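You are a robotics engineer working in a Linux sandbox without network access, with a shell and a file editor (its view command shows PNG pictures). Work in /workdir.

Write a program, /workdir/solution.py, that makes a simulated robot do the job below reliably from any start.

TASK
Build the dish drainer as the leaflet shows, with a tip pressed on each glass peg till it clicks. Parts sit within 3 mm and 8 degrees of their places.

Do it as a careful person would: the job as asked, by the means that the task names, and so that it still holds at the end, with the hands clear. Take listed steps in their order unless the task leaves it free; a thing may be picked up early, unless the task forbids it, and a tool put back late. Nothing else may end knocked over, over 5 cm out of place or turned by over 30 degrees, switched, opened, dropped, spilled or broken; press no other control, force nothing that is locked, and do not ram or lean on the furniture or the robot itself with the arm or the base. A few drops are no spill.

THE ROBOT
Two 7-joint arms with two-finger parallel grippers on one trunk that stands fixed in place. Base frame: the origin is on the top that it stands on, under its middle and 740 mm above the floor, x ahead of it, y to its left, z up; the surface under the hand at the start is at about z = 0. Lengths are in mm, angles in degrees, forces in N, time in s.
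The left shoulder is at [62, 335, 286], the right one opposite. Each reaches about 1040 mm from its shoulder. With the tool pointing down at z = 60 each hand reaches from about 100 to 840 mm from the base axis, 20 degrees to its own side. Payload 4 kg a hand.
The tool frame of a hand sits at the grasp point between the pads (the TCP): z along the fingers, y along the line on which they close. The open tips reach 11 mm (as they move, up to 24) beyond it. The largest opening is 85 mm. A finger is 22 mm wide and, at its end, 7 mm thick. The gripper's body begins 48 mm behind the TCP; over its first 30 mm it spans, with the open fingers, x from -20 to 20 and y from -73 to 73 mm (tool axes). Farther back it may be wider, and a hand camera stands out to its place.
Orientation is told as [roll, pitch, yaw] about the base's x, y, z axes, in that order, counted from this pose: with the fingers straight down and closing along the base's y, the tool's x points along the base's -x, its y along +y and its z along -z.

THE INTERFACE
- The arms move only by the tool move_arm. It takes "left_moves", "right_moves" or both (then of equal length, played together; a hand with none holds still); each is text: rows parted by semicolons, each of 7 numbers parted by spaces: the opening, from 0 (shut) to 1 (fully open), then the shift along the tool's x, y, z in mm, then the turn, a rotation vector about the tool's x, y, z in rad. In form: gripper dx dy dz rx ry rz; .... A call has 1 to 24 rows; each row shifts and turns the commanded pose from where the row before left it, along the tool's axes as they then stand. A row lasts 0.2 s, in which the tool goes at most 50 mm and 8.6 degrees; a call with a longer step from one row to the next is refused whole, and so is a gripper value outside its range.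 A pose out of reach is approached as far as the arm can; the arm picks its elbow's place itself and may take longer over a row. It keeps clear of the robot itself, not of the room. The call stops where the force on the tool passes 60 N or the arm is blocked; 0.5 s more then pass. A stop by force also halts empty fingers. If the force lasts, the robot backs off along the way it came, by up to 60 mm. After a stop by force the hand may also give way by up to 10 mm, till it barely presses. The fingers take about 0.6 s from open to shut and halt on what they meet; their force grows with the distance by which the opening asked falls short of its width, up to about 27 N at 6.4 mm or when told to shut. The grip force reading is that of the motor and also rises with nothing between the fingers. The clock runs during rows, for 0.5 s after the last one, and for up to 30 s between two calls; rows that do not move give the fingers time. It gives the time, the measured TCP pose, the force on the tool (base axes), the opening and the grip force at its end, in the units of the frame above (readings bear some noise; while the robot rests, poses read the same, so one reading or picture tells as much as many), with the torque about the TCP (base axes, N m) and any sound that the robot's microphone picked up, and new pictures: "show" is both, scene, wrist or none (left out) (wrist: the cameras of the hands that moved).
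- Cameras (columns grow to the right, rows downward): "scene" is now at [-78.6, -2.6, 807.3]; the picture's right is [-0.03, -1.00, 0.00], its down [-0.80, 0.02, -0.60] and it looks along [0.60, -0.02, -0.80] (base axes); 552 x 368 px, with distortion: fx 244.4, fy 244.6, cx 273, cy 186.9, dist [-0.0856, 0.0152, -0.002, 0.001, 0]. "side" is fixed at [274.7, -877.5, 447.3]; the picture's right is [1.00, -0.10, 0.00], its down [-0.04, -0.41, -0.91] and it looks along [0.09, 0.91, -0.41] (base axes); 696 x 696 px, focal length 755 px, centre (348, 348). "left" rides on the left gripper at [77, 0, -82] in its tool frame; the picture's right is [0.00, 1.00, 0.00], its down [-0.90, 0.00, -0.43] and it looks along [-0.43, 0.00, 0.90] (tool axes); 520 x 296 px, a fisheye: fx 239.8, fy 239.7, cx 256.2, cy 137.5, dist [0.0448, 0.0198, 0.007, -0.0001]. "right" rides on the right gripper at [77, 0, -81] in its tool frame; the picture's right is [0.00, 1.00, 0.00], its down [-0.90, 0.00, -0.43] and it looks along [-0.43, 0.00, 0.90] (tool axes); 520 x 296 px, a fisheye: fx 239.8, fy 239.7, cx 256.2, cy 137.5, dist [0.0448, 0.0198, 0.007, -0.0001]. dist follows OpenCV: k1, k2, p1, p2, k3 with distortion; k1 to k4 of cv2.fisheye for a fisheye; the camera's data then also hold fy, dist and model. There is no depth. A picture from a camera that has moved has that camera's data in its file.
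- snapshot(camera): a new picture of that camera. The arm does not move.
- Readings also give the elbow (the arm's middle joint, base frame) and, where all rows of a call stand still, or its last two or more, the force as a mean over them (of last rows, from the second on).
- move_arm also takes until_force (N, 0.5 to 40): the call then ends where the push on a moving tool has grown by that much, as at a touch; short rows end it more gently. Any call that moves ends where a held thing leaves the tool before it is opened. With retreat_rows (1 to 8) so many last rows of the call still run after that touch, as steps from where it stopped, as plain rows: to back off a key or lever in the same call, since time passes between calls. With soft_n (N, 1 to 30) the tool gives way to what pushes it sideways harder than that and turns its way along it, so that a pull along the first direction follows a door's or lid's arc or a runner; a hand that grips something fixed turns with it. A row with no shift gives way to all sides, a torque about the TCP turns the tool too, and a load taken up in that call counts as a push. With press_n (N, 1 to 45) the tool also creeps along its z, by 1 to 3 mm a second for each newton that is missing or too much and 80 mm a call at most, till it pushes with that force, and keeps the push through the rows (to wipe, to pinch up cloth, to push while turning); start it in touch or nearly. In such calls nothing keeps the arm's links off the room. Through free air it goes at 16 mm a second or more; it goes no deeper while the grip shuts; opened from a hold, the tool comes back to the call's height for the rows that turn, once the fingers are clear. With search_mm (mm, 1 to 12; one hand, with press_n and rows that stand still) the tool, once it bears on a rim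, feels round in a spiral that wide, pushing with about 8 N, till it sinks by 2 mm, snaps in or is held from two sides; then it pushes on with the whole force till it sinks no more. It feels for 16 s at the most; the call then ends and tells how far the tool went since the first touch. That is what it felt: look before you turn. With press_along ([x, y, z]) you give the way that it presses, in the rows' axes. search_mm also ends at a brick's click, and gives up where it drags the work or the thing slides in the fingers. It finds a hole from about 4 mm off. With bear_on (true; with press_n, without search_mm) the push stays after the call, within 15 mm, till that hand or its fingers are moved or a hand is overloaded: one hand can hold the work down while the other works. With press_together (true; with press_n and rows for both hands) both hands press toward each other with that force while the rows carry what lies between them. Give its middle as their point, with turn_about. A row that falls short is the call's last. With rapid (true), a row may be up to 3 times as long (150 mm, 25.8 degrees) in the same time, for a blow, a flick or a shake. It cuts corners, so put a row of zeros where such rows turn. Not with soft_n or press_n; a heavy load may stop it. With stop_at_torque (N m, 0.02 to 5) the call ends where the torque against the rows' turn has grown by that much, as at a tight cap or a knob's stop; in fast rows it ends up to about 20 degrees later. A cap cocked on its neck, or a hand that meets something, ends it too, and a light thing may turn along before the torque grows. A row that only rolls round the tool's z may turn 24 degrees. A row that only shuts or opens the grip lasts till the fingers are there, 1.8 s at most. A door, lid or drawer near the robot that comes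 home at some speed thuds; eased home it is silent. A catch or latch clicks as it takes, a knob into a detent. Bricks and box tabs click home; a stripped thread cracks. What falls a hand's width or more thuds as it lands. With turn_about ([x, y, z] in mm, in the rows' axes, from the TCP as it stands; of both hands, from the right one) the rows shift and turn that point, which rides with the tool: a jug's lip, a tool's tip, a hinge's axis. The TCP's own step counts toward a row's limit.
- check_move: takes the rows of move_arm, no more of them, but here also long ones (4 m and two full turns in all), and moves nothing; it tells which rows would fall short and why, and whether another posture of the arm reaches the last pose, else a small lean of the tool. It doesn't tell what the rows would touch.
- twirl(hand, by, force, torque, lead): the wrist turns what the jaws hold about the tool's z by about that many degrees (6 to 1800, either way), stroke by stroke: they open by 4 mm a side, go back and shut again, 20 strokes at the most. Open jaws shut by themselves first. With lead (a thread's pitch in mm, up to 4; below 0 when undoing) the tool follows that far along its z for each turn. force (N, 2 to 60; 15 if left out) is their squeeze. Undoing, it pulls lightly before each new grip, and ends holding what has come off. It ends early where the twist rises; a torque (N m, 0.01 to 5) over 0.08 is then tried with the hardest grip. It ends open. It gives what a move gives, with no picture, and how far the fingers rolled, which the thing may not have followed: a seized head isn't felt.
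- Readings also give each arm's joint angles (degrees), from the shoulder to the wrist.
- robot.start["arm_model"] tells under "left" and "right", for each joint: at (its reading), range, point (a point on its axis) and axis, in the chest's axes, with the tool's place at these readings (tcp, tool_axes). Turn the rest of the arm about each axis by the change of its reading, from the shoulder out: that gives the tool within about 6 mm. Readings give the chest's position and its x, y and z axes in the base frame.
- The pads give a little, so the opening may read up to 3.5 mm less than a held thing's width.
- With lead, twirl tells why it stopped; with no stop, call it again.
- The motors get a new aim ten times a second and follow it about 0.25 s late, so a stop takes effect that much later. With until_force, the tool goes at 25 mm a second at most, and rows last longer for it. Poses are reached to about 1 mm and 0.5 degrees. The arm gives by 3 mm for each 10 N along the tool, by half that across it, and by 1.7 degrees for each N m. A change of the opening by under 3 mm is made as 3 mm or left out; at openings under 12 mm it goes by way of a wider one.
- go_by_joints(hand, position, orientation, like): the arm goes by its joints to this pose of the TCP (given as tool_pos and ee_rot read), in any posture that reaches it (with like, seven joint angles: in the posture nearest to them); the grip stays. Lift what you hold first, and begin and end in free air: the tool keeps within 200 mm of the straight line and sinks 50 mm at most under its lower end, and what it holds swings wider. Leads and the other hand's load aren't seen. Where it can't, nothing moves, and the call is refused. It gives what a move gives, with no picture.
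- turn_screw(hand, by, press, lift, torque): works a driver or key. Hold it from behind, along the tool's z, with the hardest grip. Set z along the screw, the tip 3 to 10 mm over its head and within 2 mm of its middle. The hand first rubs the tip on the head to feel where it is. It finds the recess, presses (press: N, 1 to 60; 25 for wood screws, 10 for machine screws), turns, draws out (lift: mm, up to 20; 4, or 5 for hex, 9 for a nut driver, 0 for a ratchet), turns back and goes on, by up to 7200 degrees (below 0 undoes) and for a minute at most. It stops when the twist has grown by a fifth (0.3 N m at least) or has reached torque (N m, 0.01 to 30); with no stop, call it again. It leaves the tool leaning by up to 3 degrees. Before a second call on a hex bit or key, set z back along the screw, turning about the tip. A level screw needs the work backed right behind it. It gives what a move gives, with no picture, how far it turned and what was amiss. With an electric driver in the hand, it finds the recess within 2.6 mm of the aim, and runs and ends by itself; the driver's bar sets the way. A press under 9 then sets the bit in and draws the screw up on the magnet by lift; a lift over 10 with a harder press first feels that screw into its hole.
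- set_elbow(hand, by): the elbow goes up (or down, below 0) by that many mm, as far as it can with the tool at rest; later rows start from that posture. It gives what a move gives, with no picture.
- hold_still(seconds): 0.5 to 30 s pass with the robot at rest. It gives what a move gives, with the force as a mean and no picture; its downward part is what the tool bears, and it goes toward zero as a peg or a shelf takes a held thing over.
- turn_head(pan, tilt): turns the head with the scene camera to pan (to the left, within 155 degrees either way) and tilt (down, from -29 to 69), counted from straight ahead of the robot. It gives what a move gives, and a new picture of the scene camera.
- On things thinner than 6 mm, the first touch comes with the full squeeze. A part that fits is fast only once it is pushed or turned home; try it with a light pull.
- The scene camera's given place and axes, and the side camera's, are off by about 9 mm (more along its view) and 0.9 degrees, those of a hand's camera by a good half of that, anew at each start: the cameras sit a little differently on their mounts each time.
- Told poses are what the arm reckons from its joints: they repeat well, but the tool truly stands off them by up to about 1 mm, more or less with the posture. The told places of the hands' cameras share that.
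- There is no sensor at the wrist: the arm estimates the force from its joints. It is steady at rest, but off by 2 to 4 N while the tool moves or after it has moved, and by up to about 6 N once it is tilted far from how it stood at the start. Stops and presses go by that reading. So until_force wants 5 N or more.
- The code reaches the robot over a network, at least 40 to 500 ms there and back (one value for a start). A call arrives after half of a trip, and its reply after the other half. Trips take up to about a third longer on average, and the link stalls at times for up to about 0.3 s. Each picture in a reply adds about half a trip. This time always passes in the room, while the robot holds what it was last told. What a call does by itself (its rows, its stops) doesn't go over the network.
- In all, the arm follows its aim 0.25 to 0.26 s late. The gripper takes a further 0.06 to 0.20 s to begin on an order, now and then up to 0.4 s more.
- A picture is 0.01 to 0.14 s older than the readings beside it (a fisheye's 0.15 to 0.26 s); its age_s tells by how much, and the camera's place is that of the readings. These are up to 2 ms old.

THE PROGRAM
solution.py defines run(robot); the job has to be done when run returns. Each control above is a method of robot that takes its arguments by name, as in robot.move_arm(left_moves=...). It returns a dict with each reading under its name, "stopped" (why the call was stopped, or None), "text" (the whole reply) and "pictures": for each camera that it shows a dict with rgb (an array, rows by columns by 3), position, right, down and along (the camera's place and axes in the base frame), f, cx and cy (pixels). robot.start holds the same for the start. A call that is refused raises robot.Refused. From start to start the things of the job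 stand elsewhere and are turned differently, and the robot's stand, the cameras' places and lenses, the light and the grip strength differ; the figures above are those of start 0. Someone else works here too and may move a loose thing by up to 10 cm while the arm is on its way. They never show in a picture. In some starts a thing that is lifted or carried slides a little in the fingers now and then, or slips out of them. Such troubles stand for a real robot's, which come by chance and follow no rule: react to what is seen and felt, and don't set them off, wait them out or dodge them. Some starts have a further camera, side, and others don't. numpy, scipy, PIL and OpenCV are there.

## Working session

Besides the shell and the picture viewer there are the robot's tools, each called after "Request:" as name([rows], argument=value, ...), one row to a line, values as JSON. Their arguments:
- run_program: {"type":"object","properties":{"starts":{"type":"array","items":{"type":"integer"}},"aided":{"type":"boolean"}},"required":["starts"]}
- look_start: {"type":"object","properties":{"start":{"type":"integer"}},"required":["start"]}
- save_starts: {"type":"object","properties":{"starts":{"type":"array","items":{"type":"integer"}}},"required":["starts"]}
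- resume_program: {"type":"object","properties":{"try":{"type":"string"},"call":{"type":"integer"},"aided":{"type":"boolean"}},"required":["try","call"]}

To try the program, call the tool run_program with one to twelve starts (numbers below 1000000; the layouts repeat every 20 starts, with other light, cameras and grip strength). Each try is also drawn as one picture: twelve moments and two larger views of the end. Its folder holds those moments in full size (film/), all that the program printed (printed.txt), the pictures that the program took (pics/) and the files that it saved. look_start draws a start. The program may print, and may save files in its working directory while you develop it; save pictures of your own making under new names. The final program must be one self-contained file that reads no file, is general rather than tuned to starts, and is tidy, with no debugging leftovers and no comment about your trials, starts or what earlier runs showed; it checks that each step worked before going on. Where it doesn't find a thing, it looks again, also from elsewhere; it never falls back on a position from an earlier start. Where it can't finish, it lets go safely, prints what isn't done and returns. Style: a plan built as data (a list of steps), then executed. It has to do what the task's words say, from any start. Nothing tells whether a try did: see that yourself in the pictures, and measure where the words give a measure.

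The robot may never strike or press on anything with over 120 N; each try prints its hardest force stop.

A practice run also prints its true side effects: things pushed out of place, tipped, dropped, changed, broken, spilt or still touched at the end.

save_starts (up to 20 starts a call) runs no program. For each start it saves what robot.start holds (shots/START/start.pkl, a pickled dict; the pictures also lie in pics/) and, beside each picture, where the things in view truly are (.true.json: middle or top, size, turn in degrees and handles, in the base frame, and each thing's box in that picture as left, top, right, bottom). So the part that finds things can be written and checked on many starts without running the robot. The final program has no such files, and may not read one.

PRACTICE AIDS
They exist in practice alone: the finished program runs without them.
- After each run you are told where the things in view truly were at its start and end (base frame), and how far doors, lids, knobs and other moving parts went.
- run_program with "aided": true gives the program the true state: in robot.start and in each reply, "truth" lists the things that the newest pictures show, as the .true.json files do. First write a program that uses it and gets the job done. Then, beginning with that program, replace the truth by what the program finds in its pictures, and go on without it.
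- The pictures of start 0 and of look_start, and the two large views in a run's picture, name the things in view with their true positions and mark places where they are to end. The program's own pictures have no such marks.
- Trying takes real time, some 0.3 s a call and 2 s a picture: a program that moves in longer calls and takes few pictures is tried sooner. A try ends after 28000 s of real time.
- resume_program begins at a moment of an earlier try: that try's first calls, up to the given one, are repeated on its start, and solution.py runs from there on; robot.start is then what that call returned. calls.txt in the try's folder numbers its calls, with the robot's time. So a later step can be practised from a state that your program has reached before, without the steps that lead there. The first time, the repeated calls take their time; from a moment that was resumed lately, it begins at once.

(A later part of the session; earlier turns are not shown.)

```bash
cd /workdir && cat src/e_scene.py
```

```text
# ---------------------------------------------------------------- what is where

SKY = np.array([0, 0, 1e5])
CLOSE, IN_RANGE, IN_SIGHT = 230.0, 400.0, 560.0
PRESENT, CLEAR_LEAD = 0.5, 0.25
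Hint = namedtuple("Hint", "spot colour weight")


def hinged(T, about, mm, degrees):
    """A chain of frames for a pose, whose first frame is free about another pose."""
    return [Frame(about, mm, degrees), Frame(inverse(about) @ T)]


def ground_under(points, solids):
    """The height of the topmost solid at each point's place."""
    rays = unit(points * (1, 1, 0) - SKY)
    return (SKY[2] + solids.cast(SKY, rays)[0] * rays[:, 2]).clip(0, 130)


def settled(kind, rest, T, solids):
    """The pose in which a part comes to lie on the solids near this one, on that side, leaning if it must."""
    middle, heading = carry(T, kind.middle), T[:3, :3] @ rest[0, :3]
    T = pose(middle, axes_along(Z, heading)) @ rest
    points = carry(T, kind.hull) - middle
    core = carry(T, kind.hull.clip(kind.hull.min(0) + 2.5, kind.hull.max(0) - 2.5))
    need = ground_under(core, solids) - (points + middle)[:, 2]
    lean = (-0.3, 0.3) if kind.size > 50 else (0, 0)
    lift, a, b = linprog([1, 0, 0], -np.column_stack([np.ones(len(points)), points[:, :2]]), -need,
                         bounds=[(None, None), lean, lean]).x
    return shift(*middle + lift * Z) @ from_twist([0, 0, 0, b, -a, 0]) @ shift(*-middle) @ T


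def level_grid(xs, ys, z, step):
    return np.stack(np.meshgrid(np.arange(*xs, step), np.arange(*ys, step), [z], indexing="ij"), -1)[:, :, 0] * 1.0


def match_kit(view, hiding, step=6):
    """The kit's rough pose from its look from above, and how well that matches."""
    def signs(rgb):
        rgb = rgb + 8.0
        return np.float32(np.stack([2 * np.log(rgb[..., 2] / rgb[..., 0]).clip(-0.7, 0.3),
                                    np.log(rgb.mean(-1)).clip(4.3, 6)], -1))

    spots = level_grid((-210, 150), (-460, 460), TRAY_FLOOR, step)
    pattern = signs(expected_colours(Model.joined([KIT, TABLE]), SKY, unit(spots - SKY).reshape(-1, 3)))
    pattern = ((pattern - pattern.mean(0)) / pattern.std(0)).reshape(*spots.shape[:2], 2)
    area, eye = level_grid((-300, 1000), (-1000, 1000), TRAY_FLOOR, step), view.T[:3, 3]
    pixels = view.pixels(area)
    shown = view.inside(pixels) & (hiding.cast(eye, unit(area - eye).reshape(-1, 3))[1] < 0).reshape(area.shape[:2])
    seen = signs(view.colours(pixels))
    seen = np.float32((seen - seen[shown].mean(0)) / seen[shown].std(0) * shown[..., None])
    found = []
    for yaw in range(-45, 46, 3):
        cells = np.float32((carry(turn(Z, yaw), area) - area[0, 0]) / step)
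        scores = cv2.matchTemplate(cv2.remap(seen, cells[..., 1], cells[..., 0], cv2.INTER_LINEAR), pattern, cv2.TM_CCORR)
        place = area[np.unravel_index(scores.argmax(), scores.shape)] - spots[0, 0]
        found.append((scores.max(), turn(Z, yaw) @ shift(*place)))
    return max(found, key=lambda pair: pair[0])[1]


class Part:
    """One part. Its chain ends in its pose, and the first frame tells how freely that may be set right.
    Its lead tells by how much this pose has beaten others in the views so far."""

    def __init__(self, kind, chain, seen_from=0.0, standing=False, slot=None):
        self.kind, self.chain, self.seen_from, self.standing, self.slot = kind, chain, seen_from, standing, slot
        self.lead, self.inspected, self.fast, self.home = float(standing), False, False, False

    @classmethod
    def lying(cls, kind, T, seen_from=np.inf, play=1):
        lean = 0.5 * play
        return cls(kind, hinged(T, shift(*carry(T, kind.middle)), (8, 8, 0.3 * play), (lean, lean, 15)), seen_from)

    @classmethod
    def in_stand(cls, kind, T):
        degrees = {PEG: (1, 1, 0.1), HOOP: (2.5, 0.3, 0.5), DIVIDER: (0.4, 2, 1.5)}[kind]
        return cls(kind, hinged(T, T, (1.5, 1.5, 0.3), degrees), standing=True)

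    @classmethod
    def in_slot(cls, slot, T, play=0.2):
        degrees = {PEG: 1, TIP: 1.5, HOOP: (2.5, 0.3, 0.3), DIVIDER: (0.5, 1.5, 1)}.get(slot.kind, 0.3)
        aside = 2 if slot.clicks else 0.5
        return cls(slot.kind, hinged(T, T, (aside, aside, play), np.multiply(degrees, max(play / 2, 1))), standing=True, slot=slot)

    @classmethod
    def held(cls, kind, T, grasp, play=1):
        """A part between the fingers; its chain starts at the tool."""
        pinch = shift(z=finger_end(grasp.width) - 10)
        return cls(kind, hinged(T, pinch, (1.2 * play, 0.3, 0.7 * play), (grasp.play, 1.5 * play, 0.5)))

    @property
    def T(self):
        return chained(self.chain)

    @property
    def middle(self):
        return carry(self.T, self.kind.middle)

    @property
    def body(self):
        return Body(self.kind.model, self.chain)

    def lies_at(self, T, mm, degrees):
        return (np.linalg.norm(self.middle - carry(T, self.kind.middle)) < mm
                and gap_between(self.kind.nearest(self.T, T), T)[1] < degrees)


class Scene:
    """The kit, the parts, and whatever else was seen on the table."""

    def __init__(self, rig):
        self.rig, self.kit, self.parts = rig, None, []
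        self.clutter, self.hints, self.misses, self.lost_near = np.zeros((0, 4)), [], [], None

    def forget(self, part):
        self.parts.remove(part)
        self.lost_near = part.middle

    def loose(self, kind=None):
        return [part for part in self.parts if part.slot is None and kind in (None, part.kind)]

    def missing(self):
        """The kinds of which not all parts are accounted for."""
        known = [part.kind for part in self.parts + [arm.load for arm in self.rig.arms if arm.load]]
        return [kind for kind in KINDS if known.count(kind) < kind.count]

    def stocked(self, kinds=KINDS):
        """The parts that come in stands, as they are when none has been taken."""
        return [Part.in_stand(kind, self.kit.T @ shift(*xy, MAT_TOP)) for kind in kinds for xy in STANDS.get(kind, ())]

    def vacant(self, parts):
        """Those of these parts in whose place none stands yet."""
        return [part for part in parts
                if not any(other.kind is part.kind and other.lies_at(part.T, 15, 30) for other in self.parts)]

    def niches(self, kind):
        """A part of this kind for each vacant stand or slot that it may have dropped into."""
        return self.vacant(self.stocked([kind]) + [Part.in_slot(slot, self.goal(slot), 3) for slot in PLAN
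                                                   if slot.kind is kind and all(map(self.fitted, slot.hosts))])

    def supports(self, without=()):
        """What a part can lie on."""
        return Model.joined([KIT.at(self.kit.T), TABLE.at(self.kit.T)] + [
            part.kind.model.at(part.T) for part in self.parts if part.slot and part not in without])

    def obstacles(self, without=(), apart_from=None):
        return Model.joined(
            [KIT.at(self.kit.T), TABLE.at(self.kit.T), ROOM.at(self.kit.T), TRUNK]
            + ([as_solids(self.clutter)] if len(self.clutter) else [])
            + [arm.kin.column() for arm in self.rig.arms if arm is not apart_from]
            + [part.kind.model.at(part.T) for part in self.parts if part not in without])

    def sight(self, view, bodies):
        """These bodies in a view, with all else that it shows."""
        others = [Body(model, [self.kit]) for model in (TRAY, BOARD, TABLE, ROOM)] + [Body(TRUNK, [])]
        others += [part.body for part in self.parts] + view.robot
        return Sight(view, bodies, [other for other in others if not any(
            other.model is body.model and other.chain[-1:] == body.chain[-1:] for body in bodies)])

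    def refine(self, part, views, reaches=(5, 3, 2)):
        return fit([self.sight(view, [part.body]) for view in views], part.chain[:1], reaches, 2.0)

    def locate(self, view, hosts=()):
        """Sets right where a view was taken from, by the tray and its rails, and how these parts stand in it."""
        rails = [part for part in self.parts if part.home and part.kind is RAIL and part not in hosts]
        bodies = [Body(TRAY, [self.kit])] + [part.body for part in (*hosts, *rails)]
        fit([self.sight(view, bodies)], view.chain[:1] + [host.chain[0] for host in hosts], (6, 3, 2), 2.0)

    def shown(self, view, part, points):
        """Which of these points of a part nothing else hides from a view."""
        eye = view.T[:3, 3]
        distance = placed(self.sight(view, [part.body]).others).cast(eye, unit(points - eye))[0]
        return view.inside(view.pixels(points), 1) & (distance > np.linalg.norm(points - eye, axis=1) - 4)

    def visible(self, view, part):
        return self.shown(view, part, carry(part.T, part.kind.hull)).mean()

    def check_pot(self, view):
        """Gives up the pot's place if a view, however far or partial, shows other colours there."""
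        for part in self.loose(POT):
            points = part.middle + 0.65 * (carry(part.T, POT.skin[:, :3]) - part.middle)
            red, green, _ = view.colours(view.pixels(points)).T
            if np.mean(self.shown(view, part, points) & (green + 3 < 1.05 * red)) > 0.22:
                self.forget(part)

    def misfit(self, part, views):
        """How far, in mm and degrees, the views show a part to be from its seat; None if they do not show it."""
        goal = self.goal(part.slot)
        for start in (part.T, goal @ shift(z=part.slot.depth / 2), goal @ shift(z=part.slot.depth)):
            trial = Part.in_slot(part.slot, start, 4)
            trial.chain[-1] = part.chain[-1]
            if agreement(self.refine(trial, views), 1.2) > PRESENT:
                part.chain[0] = trial.chain[0]
                off = twist_of(inverse(goal) @ part.kind.nearest(part.T, goal))
                return carry(from_twist(off), part.kind.foot)[:, 2].max(), np.degrees(np.hypot(*off[3:5]))
        return None

    def confirm(self, part, view, least=PRESENT):
        """Fits a part to the view if that shows it where it is thought to be."""
        before = part.chain[0].T
        if agreement(self.refine(part, [view]), 1.2) > least:
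            return True
        part.chain[0].T = before
        return False

    def fitted(self, name):
        return next((part for part in self.parts if part.slot and part.slot.name == name), None)

    def goal(self, slot):
        """Where a slot's part belongs, going by the tray and by the parts that take it."""
        T = self.kit.T @ slot.place
        if not slot.hosts:
            return T
        hosts, points = [self.fitted(name) for name in slot.hosts], carry(T, slot.kind.hull)
        due = [self.kit.T @ host.slot.place for host in hosts]
        moved = np.array([carry(host.kind.nearest(host.T, D) @ inverse(D), points) for host, D in zip(hosts, due)])
        nearest = np.argmin([host.kind.model.at(D).clearance(points) for host, D in zip(hosts, due)], 0)
        moved = moved[nearest, np.arange(len(points))]
        spin = Rotation.align_vectors(moved - moved.mean(0), points - points.mean(0))[0].as_matrix()
        return pose(moved.mean(0), spin) @ shift(*-points.mean(0)) @ T

    def update(self, view, study=None):
        """Checks the parts that lie about against a view, and finds missing ones. Doubtful ones are studied afresh."""
        self.check_pot(view)
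        for part in self.loose():
            distance, before = np.linalg.norm(part.middle - view.T[:3, 3]), part.chain[0].T
            if part is not study and (part.standing or distance > IN_RANGE or self.visible(view, part) < 0.75):
                continue
            if not self.confirm(part, view):
                self.forget(part)
            elif not part.standing and (part is study or part.lead < CLEAR_LEAD and distance < CLOSE):
                self.restudy(part, view)
            elif distance > part.seen_from > 0:
                part.chain[0].T = before
        for kind in self.missing():
            for part in self.niches(kind):
                if (kind in self.missing() and np.linalg.norm(part.middle - view.T[:3, 3]) < IN_RANGE
                        and self.visible(view, part) > 0.45 and self.confirm(part, view, 0.65)):
                    self.parts.append(part)
        if self.missing():
            self.discover(view)

    def restudy(self, part, view):
        """Weighs a part's pose against the other ways in which it might lie there."""
        self.parts.remove(part)
        ground = Ground(view, placed(self.sight(view, []).others))
        evidence = ground.evidence(part.kind.colour)
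        around = cv2.dilate(np.uint8(ground.silhouette(part.kind, part.T)), np.ones((21, 21)))
        patch = ground.largest_patch(evidence * around)[0]
        part.seen_from = np.linalg.norm(part.middle - view.T[:3, 3])
        self.parts.append(patch is not None and self.explain(Matcher(ground, evidence, patch), [part.kind], part) or part)

    def discover(self, view):
        """Adds the parts that explain the view's stray patches of colour; notes patches that want a better look."""
        ground = Ground(view, placed(self.sight(view, []).others))
        self.note_clutter(ground)
        for colour in (TEAL, BAMBOO, CREAM):
            evidence = ground.evidence(colour)
            for _ in range(8 if colour == TEAL else 4):
                kinds = [kind for kind in self.missing() if kind.colour == colour]
                patch, area, spot = ground.largest_patch(evidence) if kinds else (None, 0, None)
                if area < (70 if colour == TEAL else 450):
                    break
                kinds = [kind for kind in kinds if area < 1.5 * kind.size ** 2]
                in_range = np.linalg.norm(spot - view.T[:3, 3]) < IN_RANGE
                part = in_range and self.explain(Matcher(ground, evidence, patch), kinds)
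                if part:
                    self.parts.append(part)
                    patch = cv2.dilate(np.uint8(ground.silhouette(part.kind, part.T)), np.ones((5, 5))) > 0
                elif kinds:
                    self.hints.append(Hint(spot, colour, min(area / 200 if colour == TEAL else area / 2000, 1)))
                evidence[patch] = 0

    def candidates(self, matcher, kinds):
        """Parts fitted to a patch in the ways that its outline suggests."""
        supports = self.supports()
        guesses = [(score, kind, rest, T) for kind in kinds for rest in kind.rests
                   for score, T in matcher.guesses(kind, rest, supports)]
        guesses.sort(key=lambda guess: -guess[0])
        for rank, (score, kind, rest, T) in enumerate(guesses[:8]):
            if score < max(0.65 * guesses[0][0], 0.25 * matcher.evidence[matcher.patch].sum()):
                return
            if self.visible(matcher.view, Part(kind, [Frame(T)])) > 0.7:
                yield self.lay(kind, rest, T, matcher.view, supports)
            elif rank == 0:
                return

    def explain(self, matcher, kinds, former=None):
        """The part that best accounts for a patch, or None. One that was there before has a head start."""
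        tried = []
        for part in [former] * bool(former) + list(self.candidates(matcher, kinds)):
            hits = self.refine(part, [matcher.view], (2,))[0].confirmed()
            likeness = matcher.likeness(part)
            if part is former or hits.sum() > PRESENT * max(len(hits), 12) and likeness > 0:
                tried.append((part, likeness, hits))
        if not tried:
            return None
        many = min(max(len(hits) for *_, hits in tried) + 1, 120)
        first = tried[0][0]
        weight = min(1, (CLOSE / first.seen_from) ** 2) * self.visible(matcher.view, first) ** 3
        ratings = {part: weight * (likeness + 0.4 * (2 * hits.sum() - len(hits)) / many)
                   + (min(former.lead, CLEAR_LEAD) if former and part.lies_at(former.T, 5, 25) else 0)
                   for part, likeness, hits in tried}
        best = max(ratings, key=ratings.get)
        rivals = [rating for part, rating in ratings.items() if not (part.kind is best.kind and part.lies_at(best.T, 5, 25))]
        best.inspected = bool(former) and former.inspected
        best.lead = ratings[best] - max(rivals + [0.5 * weight])
        return best

    def lay(self, kind, rest, T, view, supports):
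        """Fits a part that lies on the supports, or else on something unknown."""
        distance = np.linalg.norm(carry(T, kind.middle) - view.T[:3, 3])
        for reaches in ((6, 4), (2,)):
            part = Part.lying(kind, settled(kind, rest, T, supports), distance)
            hits, T = self.refine(part, [view], reaches)[0].confirmed(), part.T
        if hits.sum() < 0.8 * len(hits):
            propped = Part.lying(kind, T, distance, play=12)
            gain = self.refine(propped, [view], (8, 5, 3, 2))[0].confirmed().sum() - hits.sum()
            if gain > 0.15 * len(hits) + 10 and supports.clearance(carry(propped.T, kind.hull)).min() > -2.5:
                return propped
        return part

    def note_clutter(self, ground):
        """Things that are no part of the kit, told by their red, become obstacles."""
        row, column = np.nonzero(ground.shrunk(ground.evidence(RED) > 0, 3))
        if len(row):
            spots = ground.view.on_level(np.column_stack([column, row]), 16)
            self.clutter = np.pad(thinned(np.vstack([self.clutter[:, :3], spots]), 25), ((0, 0), (0, 1)), constant_values=20)


class Ground:
    """The parts of a view that should show the bare tray, board or table, and what else they show."""

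    def __init__(self, view, scene):
        self.view = view
        pixels = np.stack(np.meshgrid(*(np.arange(1, n + 2, 3) for n in view.size)), -1)
        distance, index, _ = scene.cast(view.T[:3, 3], view.rays(pixels).reshape(-1, 3))
        self.distance, index = (cv2.resize(np.float32(layer.reshape(pixels.shape[:2])), None, fx=3, fy=3,
                                           interpolation=cv2.INTER_NEAREST)[:view.size[1], :view.size[0]]
                                for layer in (distance, index))
        tray, kit = len(TRAY.kind), len(KIT.kind)
        self.open = self.shrunk((index >= 0) & (index <= kit), 5) & (self.distance < IN_SIGHT)
        self.tray, self.rim = (~self.shrunk(~where, 5) for where in ((index >= 0) & (index < tray), index == tray))
        self.mat, self.table = index == tray + 1, ~self.shrunk(index != kit, 5)
        self.red, self.green, self.blue = np.log(view.smooth + 6).transpose(2, 0, 1)

    @staticmethod
    def shrunk(mask, size):
        return cv2.erode(np.uint8(mask), np.ones((size, size))) > 0

    @staticmethod
    def excess(values, where, usual, spread):
        """By how much the values stand out from those round about on a surface."""
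        level = usual
        for limit in (4 * spread, spread):
            weight = np.float32(where & (abs(values - level) < limit))
            total, count = (cv2.blur(cv2.blur(layer, (45, 45)), (45, 45)) for layer in (values * weight, weight))
            level = (total + 0.01 * usual) / (count + 0.01)
        return values - level

    def drilled(self):
        """Above zero round small dark holes on the table, by which a rail shows where its colour does not."""
        ring = cv2.circle(np.zeros((13, 13), np.uint8), (6, 6), 6, 1)
        holes = (cv2.erode(self.green, ring) - self.green > 0.45) & self.table & self.open
        if not holes.any():
            return -1.0
        radius = int(9 * self.view.focal[0] / np.median(self.distance[holes]))
        disc = cv2.getStructuringElement(cv2.MORPH_ELLIPSE, (2 * radius + 1,) * 2)
        return np.where(cv2.erode(cv2.dilate(np.uint8(holes), disc, iterations=3), disc, iterations=2), 0.03, -1.0)

    def evidence(self, colour):
        """For each pixel, from -1 to 1, whether it has this colour; 0 where the view cannot tell."""
        yellow = self.green - self.blue
        if colour == TEAL:
            score = (self.green - self.red - 0.17) / 0.1
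            beside = ~self.shrunk(~self.shrunk(score > 1, 4), 17)
            score = np.maximum(score, np.where(beside, (np.median(self.green) - 1.25 - self.green) / 0.15, -1))
        elif colour == RED:
            score = np.minimum(self.red - self.green - 0.6, self.red - cv2.blur(self.red, (15, 15)) + 0.4) / 0.1
        else:
            over_wood = self.excess(yellow, self.table & self.open, 0.36, 0.06)
            if colour == BAMBOO:
                score = np.where(self.table, np.maximum(over_wood - 0.075, self.drilled()), yellow - 0.33) / 0.04
                score = np.minimum(score, (self.red - self.green) / 0.05) * ~self.rim
            else:
                usual = np.median(self.green[self.mat]) if self.mat.any() else 5.0
                over_mat = self.excess(self.green, self.mat, usual, 0.12)
                score = np.where(self.table, (-over_wood - 0.14) / 0.04, (over_mat - 0.18) / 0.08)
                score = np.minimum(score, (self.red - self.green + 0.1) / 0.05) * ~self.tray
        return np.float32(score.clip(-1, 1) * self.open)

    def silhouette(self, kind, T):
        return outline_mask(self.view.pixels(carry(T, kind.tinted)), self.open.shape) > 0

    def largest_patch(self, evidence):
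        """The largest patch that speaks for a colour: its pixels, its area in square mm and its place."""
        solid = cv2.morphologyEx(np.uint8(evidence > 0), cv2.MORPH_OPEN, np.ones((4, 4)))
        count, labels = cv2.connectedComponents(cv2.dilate(solid, np.ones((3, 3))) | cv2.dilate(solid, np.ones((15, 15))) & self.rim)
        labels = labels * solid
        scale = np.where(solid, self.distance / self.view.focal[0], 0)
        areas = np.bincount(labels.ravel(), scale.ravel() ** 2, count)
        if count < 2:
            return None, 0, None
        patch = labels == areas.argmax()
        return patch, areas.max(), self.view.on_level(np.argwhere(patch).mean(0)[::-1], 30)


def outline_mask(pixels, shape):
    corners = cv2.convexHull(np.int32(np.round(16 * pixels)))
    return cv2.fillConvexPoly(np.zeros(shape, np.float32), corners, 1.0, shift=4)


class Matcher:
    """Slides a part's silhouette over a patch of colour."""

    def __init__(self, ground, evidence, patch):
        self.ground, self.view, self.evidence, self.patch = ground, ground.view, evidence, patch
        pixels = np.argwhere(patch)[:, ::-1]
        self.centre, self.span = pixels.mean(0), np.ptp(pixels, axis=0).max()

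    def likeness(self, part):
        """How much of the patch a part accounts for, by its colour and by light that falls mostly from above."""
        covered = self.ground.silhouette(part.kind, part.T) & self.ground.open
        model = part.kind.model.at(part.T)
        distance, index, normal = model.cast(self.view.T[:3, 3], self.view.rays(np.argwhere(covered)[:, ::-1]))
        shown = distance < self.ground.distance[covered] + 3
        if shown.sum() < 20:
            return 0.0
        tone = model.colour[index[shown], 1] / part.kind.colour[1]
        terms = np.column_stack([tone, tone[:, None] * normal[shown], tone < 0.4])
        light = np.array([0.4, 0, 0, 0.6, 0])
        seen = self.view.smooth[covered][shown, 1]
        seen = seen / max(np.median(seen / np.maximum(terms @ light, 0.05)), 1)
        light += np.linalg.solve(terms.T @ terms + len(terms) * np.diag([0.03] * 4 + [0.01]), terms.T @ (seen - terms @ light))
        misfit = np.minimum(((seen - terms @ light) / 0.2) ** 2, 1)
        return (np.where(tone < 0.4, 1, self.evidence[covered][shown]) - misfit).sum() / self.patch.sum()

    def guesses(self, kind, rest, supports):
        """The best places for a part that lies this way, each with its score."""
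        tinted = carry(rest, kind.tinted)
        middle = (tinted.min(0) + tinted.max(0)) / 2
        height = middle[2] - carry(rest, kind.hull)[:, 2].min()
        level = height + MAT_TOP
        for _ in range(2):
            level = height + min(ground_under(self.view.on_level(self.centre[None], level), supports)[0], 45)
        spot = self.view.on_level(self.centre, level)
        if self.patch.sum() < 0.3 * self.ground.silhouette(kind, shift(*spot - middle) @ rest).sum():
            return []
        stride = max(1, int(np.ptp(tinted, axis=0).min() * self.view.focal[0] / np.linalg.norm(spot - self.view.T[:3, 3]) / 7))
        coarse, play = cv2.blur(self.evidence, (stride, stride)), self.span // (3 * stride) + 3

        def match(yaw):
            T = shift(*spot) @ turn(Z, yaw) @ shift(*-middle) @ rest
            cells = self.view.pixels(carry(T, kind.tinted)) / stride
            low = np.floor(cells.min(0))
            size = np.int32(cells.max(0) - low) + 2
            window = np.stack(np.meshgrid(*(np.arange(-play, n + play) for n in size)), -1) + low
            scores = cv2.matchTemplate(cv2.remap(coarse, np.float32(window * stride), None, cv2.INTER_NEAREST),
                                       outline_mask(cells - low, size[::-1]), cv2.TM_CCORR)
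            slid = (np.array(np.unravel_index(scores.argmax(), scores.shape))[::-1] - play) * stride
            return scores.max() * stride ** 2, yaw, shift(*self.view.on_level(self.centre + slid, level) - spot) @ T

        on_axis = abs(rest[2, 2]) > 0.9
        if on_axis and kind.round:
            return [match(0)[::2]]
        best = max(match(yaw) for yaw in range(0, 180 if on_axis else 360, 20))
        for step in (10, 5, 2.5, 1.25)[:4 if kind.size > 50 else 1]:
            best = max(best, match(best[1] - step), match(best[1] + step))
        others = () if on_axis else (180,) if kind.size > 50 else range(60, 360, 60)
        return [best[::2]] + [match(best[1] + more)[::2] for more in others]
```

```bash
cd /workdir && cat src/f_paths.py src/g_looking.py
```

```text
# ---------------------------------------------------------------- choosing postures and travelling between them

# A path is a list of tool poses, each with the fingers' opening there.
Option = namedtuple("Option", "path cost")
Reach = namedtuple("Reach", "arm path joints cost")
FINGER_ROOM, HAND_ROOM, ARM_ROOM, TRAVEL_ROOM = 0.7, 3.0, 15.0, 18.0
TRAVEL_HEIGHTS = (120.0, 165.0, 235.0)


def raised(T, by):
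    return shift(z=by) @ T


def backed(T, by):
    return T @ shift(z=-by)


def hand_room(path, solids):
    """Spare room round the hand along a path; below zero where it would touch."""
    stops = [path[0]]
    for (start, _), (end, opening) in zip(path, path[1:]):
        count = int(gap_between(start, end)[0] / 12) + 1
        stops += [(start + (end - start) * (k + 1) / count, opening) for k in range(count)]
    room = np.inf
    for T, opening in sorted(stops, key=lambda stop: stop[0][2, 3]):
        fingers, rest = hand_balls(opening)
        balls = np.vstack([fingers + (0, 0, 0, FINGER_ROOM), rest + (0, 0, 0, HAND_ROOM)])
        room = min(room, ball_gap(balls_at(T, balls), solids))
        if room < 0:
            break
    return room


def roomy(options, solids, least=0.0):
    """The options that the hand has room for, the tight ones made dearer."""
    rooms = [hand_room(option.path, solids) for option in options]
    return [Option(option.path, option.cost + 0.6 / (1 + room)) for option, room in zip(options, rooms) if room >= least]


class Mover:
    """Finds postures that an arm can take without touching anything, and brings it there."""

    def __init__(self, rig, scene):
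        self.rig, self.scene = rig, scene

    def reach(self, arm, options, start):
        """The cheapest way for an arm to follow one of the options, coming from a posture; or None."""
        if not options:
            return None
        kin, solids = arm.kin, self.scene.obstacles(apart_from=arm)
        seeds = np.array([kin.seeds(option.path[0][0]) for option in options])
        tries = seeds.shape[1]
        joints, good, strain, stages = seeds.reshape(-1, 7), True, 0, []
        for k in range(len(options[0].path)):
            targets = np.repeat([option.path[k][0] for option in options], tries, 0)
            joints, reached = kin.solve(targets, joints, *((0.0, 6) if k else (0.5, 24)))
            good, strain = good & reached, np.maximum(strain, kin.strain(joints)[0])
            stages.append(joints)
        stages = np.stack(stages, 1)
        costs = np.repeat([option.cost for option in options], tries) + strain + 0.25 * abs(stages[:, 0] - start).max(1)
        for k in sorted(np.nonzero(good)[0], key=lambda k: costs[k]):
            if all(ball_gap(kin.link_balls(points), solids) > ARM_ROOM for points in kin.forward(stages[k])[0]):
                return Reach(arm, options[k // tries].path, stages[k], costs[k])
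        return None

    def reaches(self, options):
        """The way of each empty hand to follow one of the options, the cheapest first."""
        found = [self.reach(arm, options, arm.joints) for arm in self.rig.arms if arm.load is None]
        return sorted(filter(None, found), key=lambda reach: reach.cost + self.changeover(reach.arm))

    def carried(self, arm):
        """The hand and its load as balls in the tool's frame."""
        balls = list(hand_balls(arm.opening))
        if arm.load:
            balls.append(balls_at(arm.load.T, arm.load.kind.skin))
        return np.vstack(balls)

    def swing_is_clear(self, arm, start, end, room):
        count = int(np.degrees(abs(end - start).max()) / 5) + 4
        points, _, tools = arm.kin.forward(np.linspace(start, end, count))
        other = as_solids(self.rig.other(arm).balls())
        solids = Model.joined([self.scene.obstacles(), other])
        around = Model.joined([self.scene.obstacles(apart_from=arm), other])
        hand = self.carried(arm)
        return all(ball_gap(balls_at(tool, hand), solids) > room and ball_gap(arm.kin.link_balls(p), around) > 5
                   for p, tool in zip(points, tools))

    def heights(self, arm, T, joints):
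        """This pose and higher ones, each with its posture; of those only the high ones, if there are any."""
        balls = balls_at(T, self.carried(arm))
        lowest = (balls[:, 2] - balls[:, 3]).min()
        result = [(T, joints)]
        for level in TRAVEL_HEIGHTS:
            if level > lowest + 10:
                higher = raised(T, level - lowest)
                found, reached = arm.kin.solve(higher[None], result[-1][1][None], rounds=10)
                if not reached[0] or ball_gap(balls_at(higher, hand_balls(arm.opening)[1]), self.scene.obstacles()) < 0:
                    break
                result.append((higher, found[0]))
        return result[1:] if len(result) > 1 and lowest < TRAVEL_HEIGHTS[0] - 10 else result

    def route(self, arm, T, joints):
        """A pose to rise to, postures to swing through, and the pose to come down from."""
        ends = sorted(itertools.product(self.heights(arm, arm.T, arm.joints), self.heights(arm, T, joints)),
                      key=lambda pair: pair[0][0][2, 3] + pair[1][0][2, 3])
        for room in (TRAVEL_ROOM, TRAVEL_ROOM / 3):
            for (up, start), (down, end) in ends:
                if self.swing_is_clear(arm, start, end, room):
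                    return up, [start, end], down
            for (up, start), (down, end) in (ends[-1], ends[0]):
                for share in (0.5, 0.2, 0.8):
                    via = start + share * (end - start)
                    via[1:6] = np.radians([5, np.degrees(via[2]) / 2, 85, 0, 80])
                    if self.swing_is_clear(arm, start, via, room) and self.swing_is_clear(arm, via, end, room):
                        return up, [start, via, end], down
        raise Setback(f"the {arm.name} arm has no free way to its goal")

    def stages(self, arm, start, end):
        """Cuts a joint move into pieces that each keep near to a straight line."""
        places = arm.kin.forward(np.linspace(start, end, 9))[2][:, :3, 3]
        astray = np.linalg.norm(places - np.linspace(places[0], places[-1], 9), axis=1).max()
        if astray < 130 and places[:, 2].min() > min(places[0, 2], places[-1, 2]) - 30:
            return [end]
        return self.stages(arm, start, (start + end) / 2) + self.stages(arm, (start + end) / 2, end)

    def go(self, reach):
        """Brings an arm to the start of its path, with the other one out of the way."""
        self.park(self.rig.other(reach.arm))
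        self.travel(reach.arm, reach.path[0][0], reach.joints[0])

    def travel(self, arm, T, joints):
        """Brings the tool to a pose in free air, in the given posture."""
        up, postures, down = self.route(arm, T, joints)
        if up[2, 3] > arm.T[2, 3] + 1:
            self.expect(arm, arm.glide(up))
        steps = [q for a, b in zip(postures, postures[1:]) for q in self.stages(arm, a, b)]
        for q in steps[:-1]:
            self.expect(arm, arm.swing(q, arm.kin.forward(q[None])[2][0]))
        self.expect(arm, arm.swing(steps[-1], down))
        if down is not T:
            self.expect(arm, arm.glide(T))
        if gap_between(arm.T, T)[0] > 6:
            raise Setback(f"the {arm.name} arm fell short of its goal")

    def expect(self, arm, stopped):
        """Checks a move through free air."""
        arm.check_load()
        if stopped:
            raise Setback(f"the {arm.name} arm was stopped: {stopped}")

    def rise(self, arm):
        """Lifts a hand clear of the parts."""
        top = self.heights(arm, arm.T, arm.joints)[:2][-1][0]
        if top[2, 3] > arm.T[2, 3] + 1:
            self.expect(arm, arm.glide(top))

    def set_fingers(self, arm, opening):
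        """Opens or narrows an empty hand, higher up if it has no room for that here."""
        if hand_room([(arm.T, max(opening, arm.opening))], self.scene.obstacles()) < 5:
            self.rise(arm)
        if abs(arm.opening - opening) > 1.5:
            arm.grip(opening)

    def parking(self, arm):
        return np.radians([10 * arm.kin.sense * np.sign(arm.kin.foot[1]), -18, 0, 72, 0, 58, 0])

    def parked(self, arm):
        return abs(arm.joints - self.parking(arm)).max() < 0.3

    def changeover(self, arm):
        """The cost of getting the other arm out of this one's way."""
        return 0 if self.parked(self.rig.other(arm)) else 0.4

    def park(self, arm):
        if not self.parked(arm):
            self.travel(arm, arm.kin.forward(self.parking(arm)[None])[2][0], self.parking(arm))
# ---------------------------------------------------------------- looking about

CAMERA_AT, CAMERA_LOOKS = np.array([77, 0, -82]), np.array([-0.43, 0, 0.9])
HEAD_TURNS = [(0, 55), (25, 55), (-25, 55), (0, 40), (45, 45), (-45, 45)]
CALIBRATION_VIEWS = [(180, 15), (180, 35), (180, -12), (110, 10), (250, 10), (140, 30), (220, 30), (60, 15)]


def aimed(spot, distance, yaw, pitch):
    """The tool's pose that shows a spot in the middle of the hand's camera."""
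    axes = (turn(Z, yaw) @ turn(Y, pitch) @ HAND_DOWN)[:3, :3]
    return pose(spot - axes @ (CAMERA_AT + distance * CAMERA_LOOKS), axes)


class Lookout:
    """Finds the kit, sets the cameras right, and searches for parts."""

    def __init__(self, rig, scene, mover):
        self.rig, self.scene, self.mover = rig, scene, mover
        self.unseen, self.visits = np.zeros((0, 3)), []

    def kit_bodies(self):
        return [Body(TRAY, [self.scene.kit]), Body(BOARD, [self.scene.kit])]

    def find_kit(self):
        for pan, tilt in HEAD_TURNS:
            view = self.rig.head_view(pan, tilt)
            self.scene.kit = Frame(match_kit(view, placed(view.robot)), (20, 20, 0.5), (0.05, 0.05, 3))
            sight = self.scene.sight(view, self.kit_bodies())
            if agreement(fit([sight], view.chain, (6, 4, 2), 2.0)) > 0.55:
                self.scene.parts = self.scene.stocked()
                return
        raise Setback("the tray was not found")

    def calibrate(self, arm):
        """Finds how the hand's camera sits on the hand, from several views of the tray. Returns the views."""
        views, first = [], all(other.mount is None for other in self.rig.arms)
        self.mover.set_fingers(arm, FULL_OPENING)
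        for yaw, pitch in CALIBRATION_VIEWS:
            path = [(aimed(carry(self.scene.kit.T, (0, 0, 25)), 270, yaw, pitch), FULL_OPENING)]
            reach = self.mover.reach(arm, roomy([Option(path, 0)], self.scene.obstacles()), arm.joints)
            if reach is None:
                continue
            self.mover.go(reach)
            views.append(arm.look())
            if len(views) >= 4 and self.fit_camera(arm, views, first):
                return views
        raise Setback(f"the {arm.name} hand's camera could not be set right")

    def fit_camera(self, arm, views, first):
        start = match_kit(views[0], placed(views[0].robot)) if first else self.scene.kit.T
        kit = Frame(start, (15, 15, 1.5) if first else 0.6, (0.2, 0.2, 3) if first else 0.1)
        arm.mount.T = arm.mount.expected.copy()
        sights = [Sight(view, [Body(TRAY, [kit]), view.robot[0]], [Body(BOARD, [kit])] + view.robot[1:]) for view in views]
        fit(sights, [kit, arm.mount], (14, 12, 8, 6), 5.0)
        edges = fit(sights, [kit, arm.mount] + [view.chain[0] for view in views], (4, 3, 2, 2))
        if agreement(edges) < 0.65:
            return False
        if first:
            self.scene.kit = Frame(kit.T)
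            self.scene.parts = self.scene.stocked()
        arm.error = self.scene.kit.T @ inverse(kit.T)
        for view in views:
            view.chain[0].T = view.chain[0].expected = arm.error @ view.chain[0].T
        return True

    def view_of(self, spot, distance):
        """A view of a spot by the hand that has it easiest, from a side from which it was not seen lately."""
        sides = [unit(eye - spot) for seen, eye in self.visits if np.linalg.norm(seen - spot) < 50][-3:]
        options = []
        for yaw, pitch, more in itertools.product(range(0, 360, 45), (18, -5, 40, -20), (0, 70)):
            T = aimed(spot, distance + more, yaw, pitch)
            stale = sum(max(0, 1 - np.linalg.norm(unit(carry(T, CAMERA_AT) - spot) - side) / 0.6) for side in sides)
            if self.shows(T, spot):
                options.append(Option([(T, FULL_OPENING)], 0.01 * abs(pitch - 18) + more / 100 + 3 * stale))
        for reach in self.mover.reaches(roomy(options, self.scene.obstacles(), TRAVEL_ROOM)):
            self.visits.append((spot, carry(reach.path[0][0], CAMERA_AT)))
            try:
                self.mover.set_fingers(reach.arm, FULL_OPENING)
                self.mover.go(reach)
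            except Setback:
                continue
            return reach.arm.look()
        return None

    def shows(self, T, spot):
        """Whether nothing that is known stands in the line of sight."""
        eye = carry(T, CAMERA_AT)
        return self.scene.obstacles().cast(eye, unit(spot - eye)[None])[0][0] > np.linalg.norm(spot - eye) - 50

    def take_in(self, view):
        self.scene.update(view)
        eye = view.T[:3, 3]
        distance = np.linalg.norm(self.unseen - eye, axis=1)
        free = placed(self.scene.sight(view, []).others).cast(eye, unit(self.unseen - eye))[0] > distance - 15
        self.unseen = self.unseen[~(free & view.inside(view.pixels(self.unseen), 12) & (distance < 460))]

    def table_spots(self):
        spots = carry(self.scene.kit.T, level_grid((-380, 200), (-680, 700), 30, 40).reshape(-1, 3))
        fixed = Model.joined([ROOM.at(self.scene.kit.T), TRUNK] + [arm.kin.column() for arm in self.rig.arms])
        return spots[(fixed.clearance(spots) > 10) & (spots[:, 0] > 0)]

    def next_spot(self, near, visited):
        """Where a missing part was glimpsed, or else the unseen stretch of the table that is nearest to a spot."""
        def promise(hint):
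            visits = sum(np.linalg.norm(hint.spot - spot) < 60 for spot in visited)
            known = [part.kind.model.at(part.T) for part in self.scene.parts if part.kind.colour == hint.colour]
            if len(self.scene.clutter) and hint.colour != TEAL:
                known.append(as_solids(self.scene.clutter))
            room = Model.joined(known).clearance(hint.spot[None])[0] if known else 60
            return hint.weight * 0.35 ** visits * np.clip(room / 40, 0.1, 1)

        colours = [kind.colour for kind in self.scene.missing()]
        best = max((hint for hint in self.scene.hints if hint.colour in colours), key=promise, default=None)
        if best and promise(best) > 0.2:
            return best.spot
        if not len(self.unseen):
            self.unseen = self.table_spots()
        weight = np.exp(-np.linalg.norm(self.unseen - near, axis=1) / 150)
        apart = np.linalg.norm(self.unseen[:, None] - self.unseen, axis=2)
        best = (np.exp(-(apart / 130) ** 2) @ weight).argmax()
        spot, self.unseen = self.unseen[best], self.unseen[apart[best] > 60]
        return spot

    def search(self, near, views=(), limit=24):
        """Looks over the table, outward from a spot, till every part is accounted for."""
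        self.unseen, visited = self.table_spots(), []
        for view in views:
            self.take_in(view)
        while self.scene.missing() and len(visited) < limit:
            spot = self.next_spot(near, visited)
            view = self.view_of(spot, 260)
            visited.append(spot)
            if view:
                self.take_in(view)
        self.scene.hints, self.scene.lost_near = [], None

    def inspect(self, part):
        """Close looks at a part, from other sides while it is not clear how it lies."""
        spot = part.middle
        for _ in range(3):
            view = self.view_of(spot, 190)
            if view:
                self.scene.update(view, part)
            part = next((other for other in self.scene.loose(part.kind)
                         if np.linalg.norm(other.middle - spot) < 0.4 * part.kind.size), None)
            if part is None or part.lead >= CLEAR_LEAD:
                break
        if part:
            part.lead = max(part.lead, 0)
            part.inspected = True

    def glance(self):
        """Checks from the head that the pot, which a hand could knock over, has not been moved."""
        for part in self.scene.loose(POT):
            middle = (part.middle + self.scene.kit.T[:3, 3]) / 2
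            view = self.rig.head_view(round(np.degrees(np.arctan2(middle[1], middle[0] + 150))), 58)
            if agreement(fit([self.scene.sight(view, self.kit_bodies())], view.chain, (8, 4, 2), 2.0)) > 0.45:
                self.scene.check_pot(view)

    def verify(self, part, views):
        """Marks a fitted part as home if it is seen seated. A doubt is settled by views from other sides."""
        views, slot, part.home = list(views), part.slot, False
        self.visits += [(part.middle, view.T[:3, 3]) for view in views]
        for more in (True, True, False):
            off = views and self.scene.misfit(part, views)
            if off and off[0] < SEATED and off[1] < 6:
                part.chain[0], part.home = Part.in_slot(slot, self.scene.goal(slot)).chain[0], part.fast
                self.scene.refine(part, views)
                return
            view = more and self.view_of(carry(part.T, (0, 0, part.kind.hull[:, 2].max() - 10)), 180)
            if view:
                self.scene.locate(view)
                views.append(view)
        if not off:
            self.scene.forget(part)
        elif not slot.clicks:
            part.slot = None
        raise Setback(f"the {slot.kind.name} is not seen seated")

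    def overview(self):
        """Views of the whole drainer from a few sides."""
        views = [view for view in (self.view_of(carry(self.scene.kit.T, (0, 0, 70)), 260) for _ in range(3)) if view]
        for view in views:
            self.scene.locate(view)
        return views

    def prepare(self):
        self.find_kit()
        arms = sorted(self.rig.arms, key=lambda arm: -arm.kin.foot[1])
        views = [view for arm in arms for view in self.calibrate(arm)]
        self.search(carry(self.scene.kit.T, (-180, 0, 30)), views)
```

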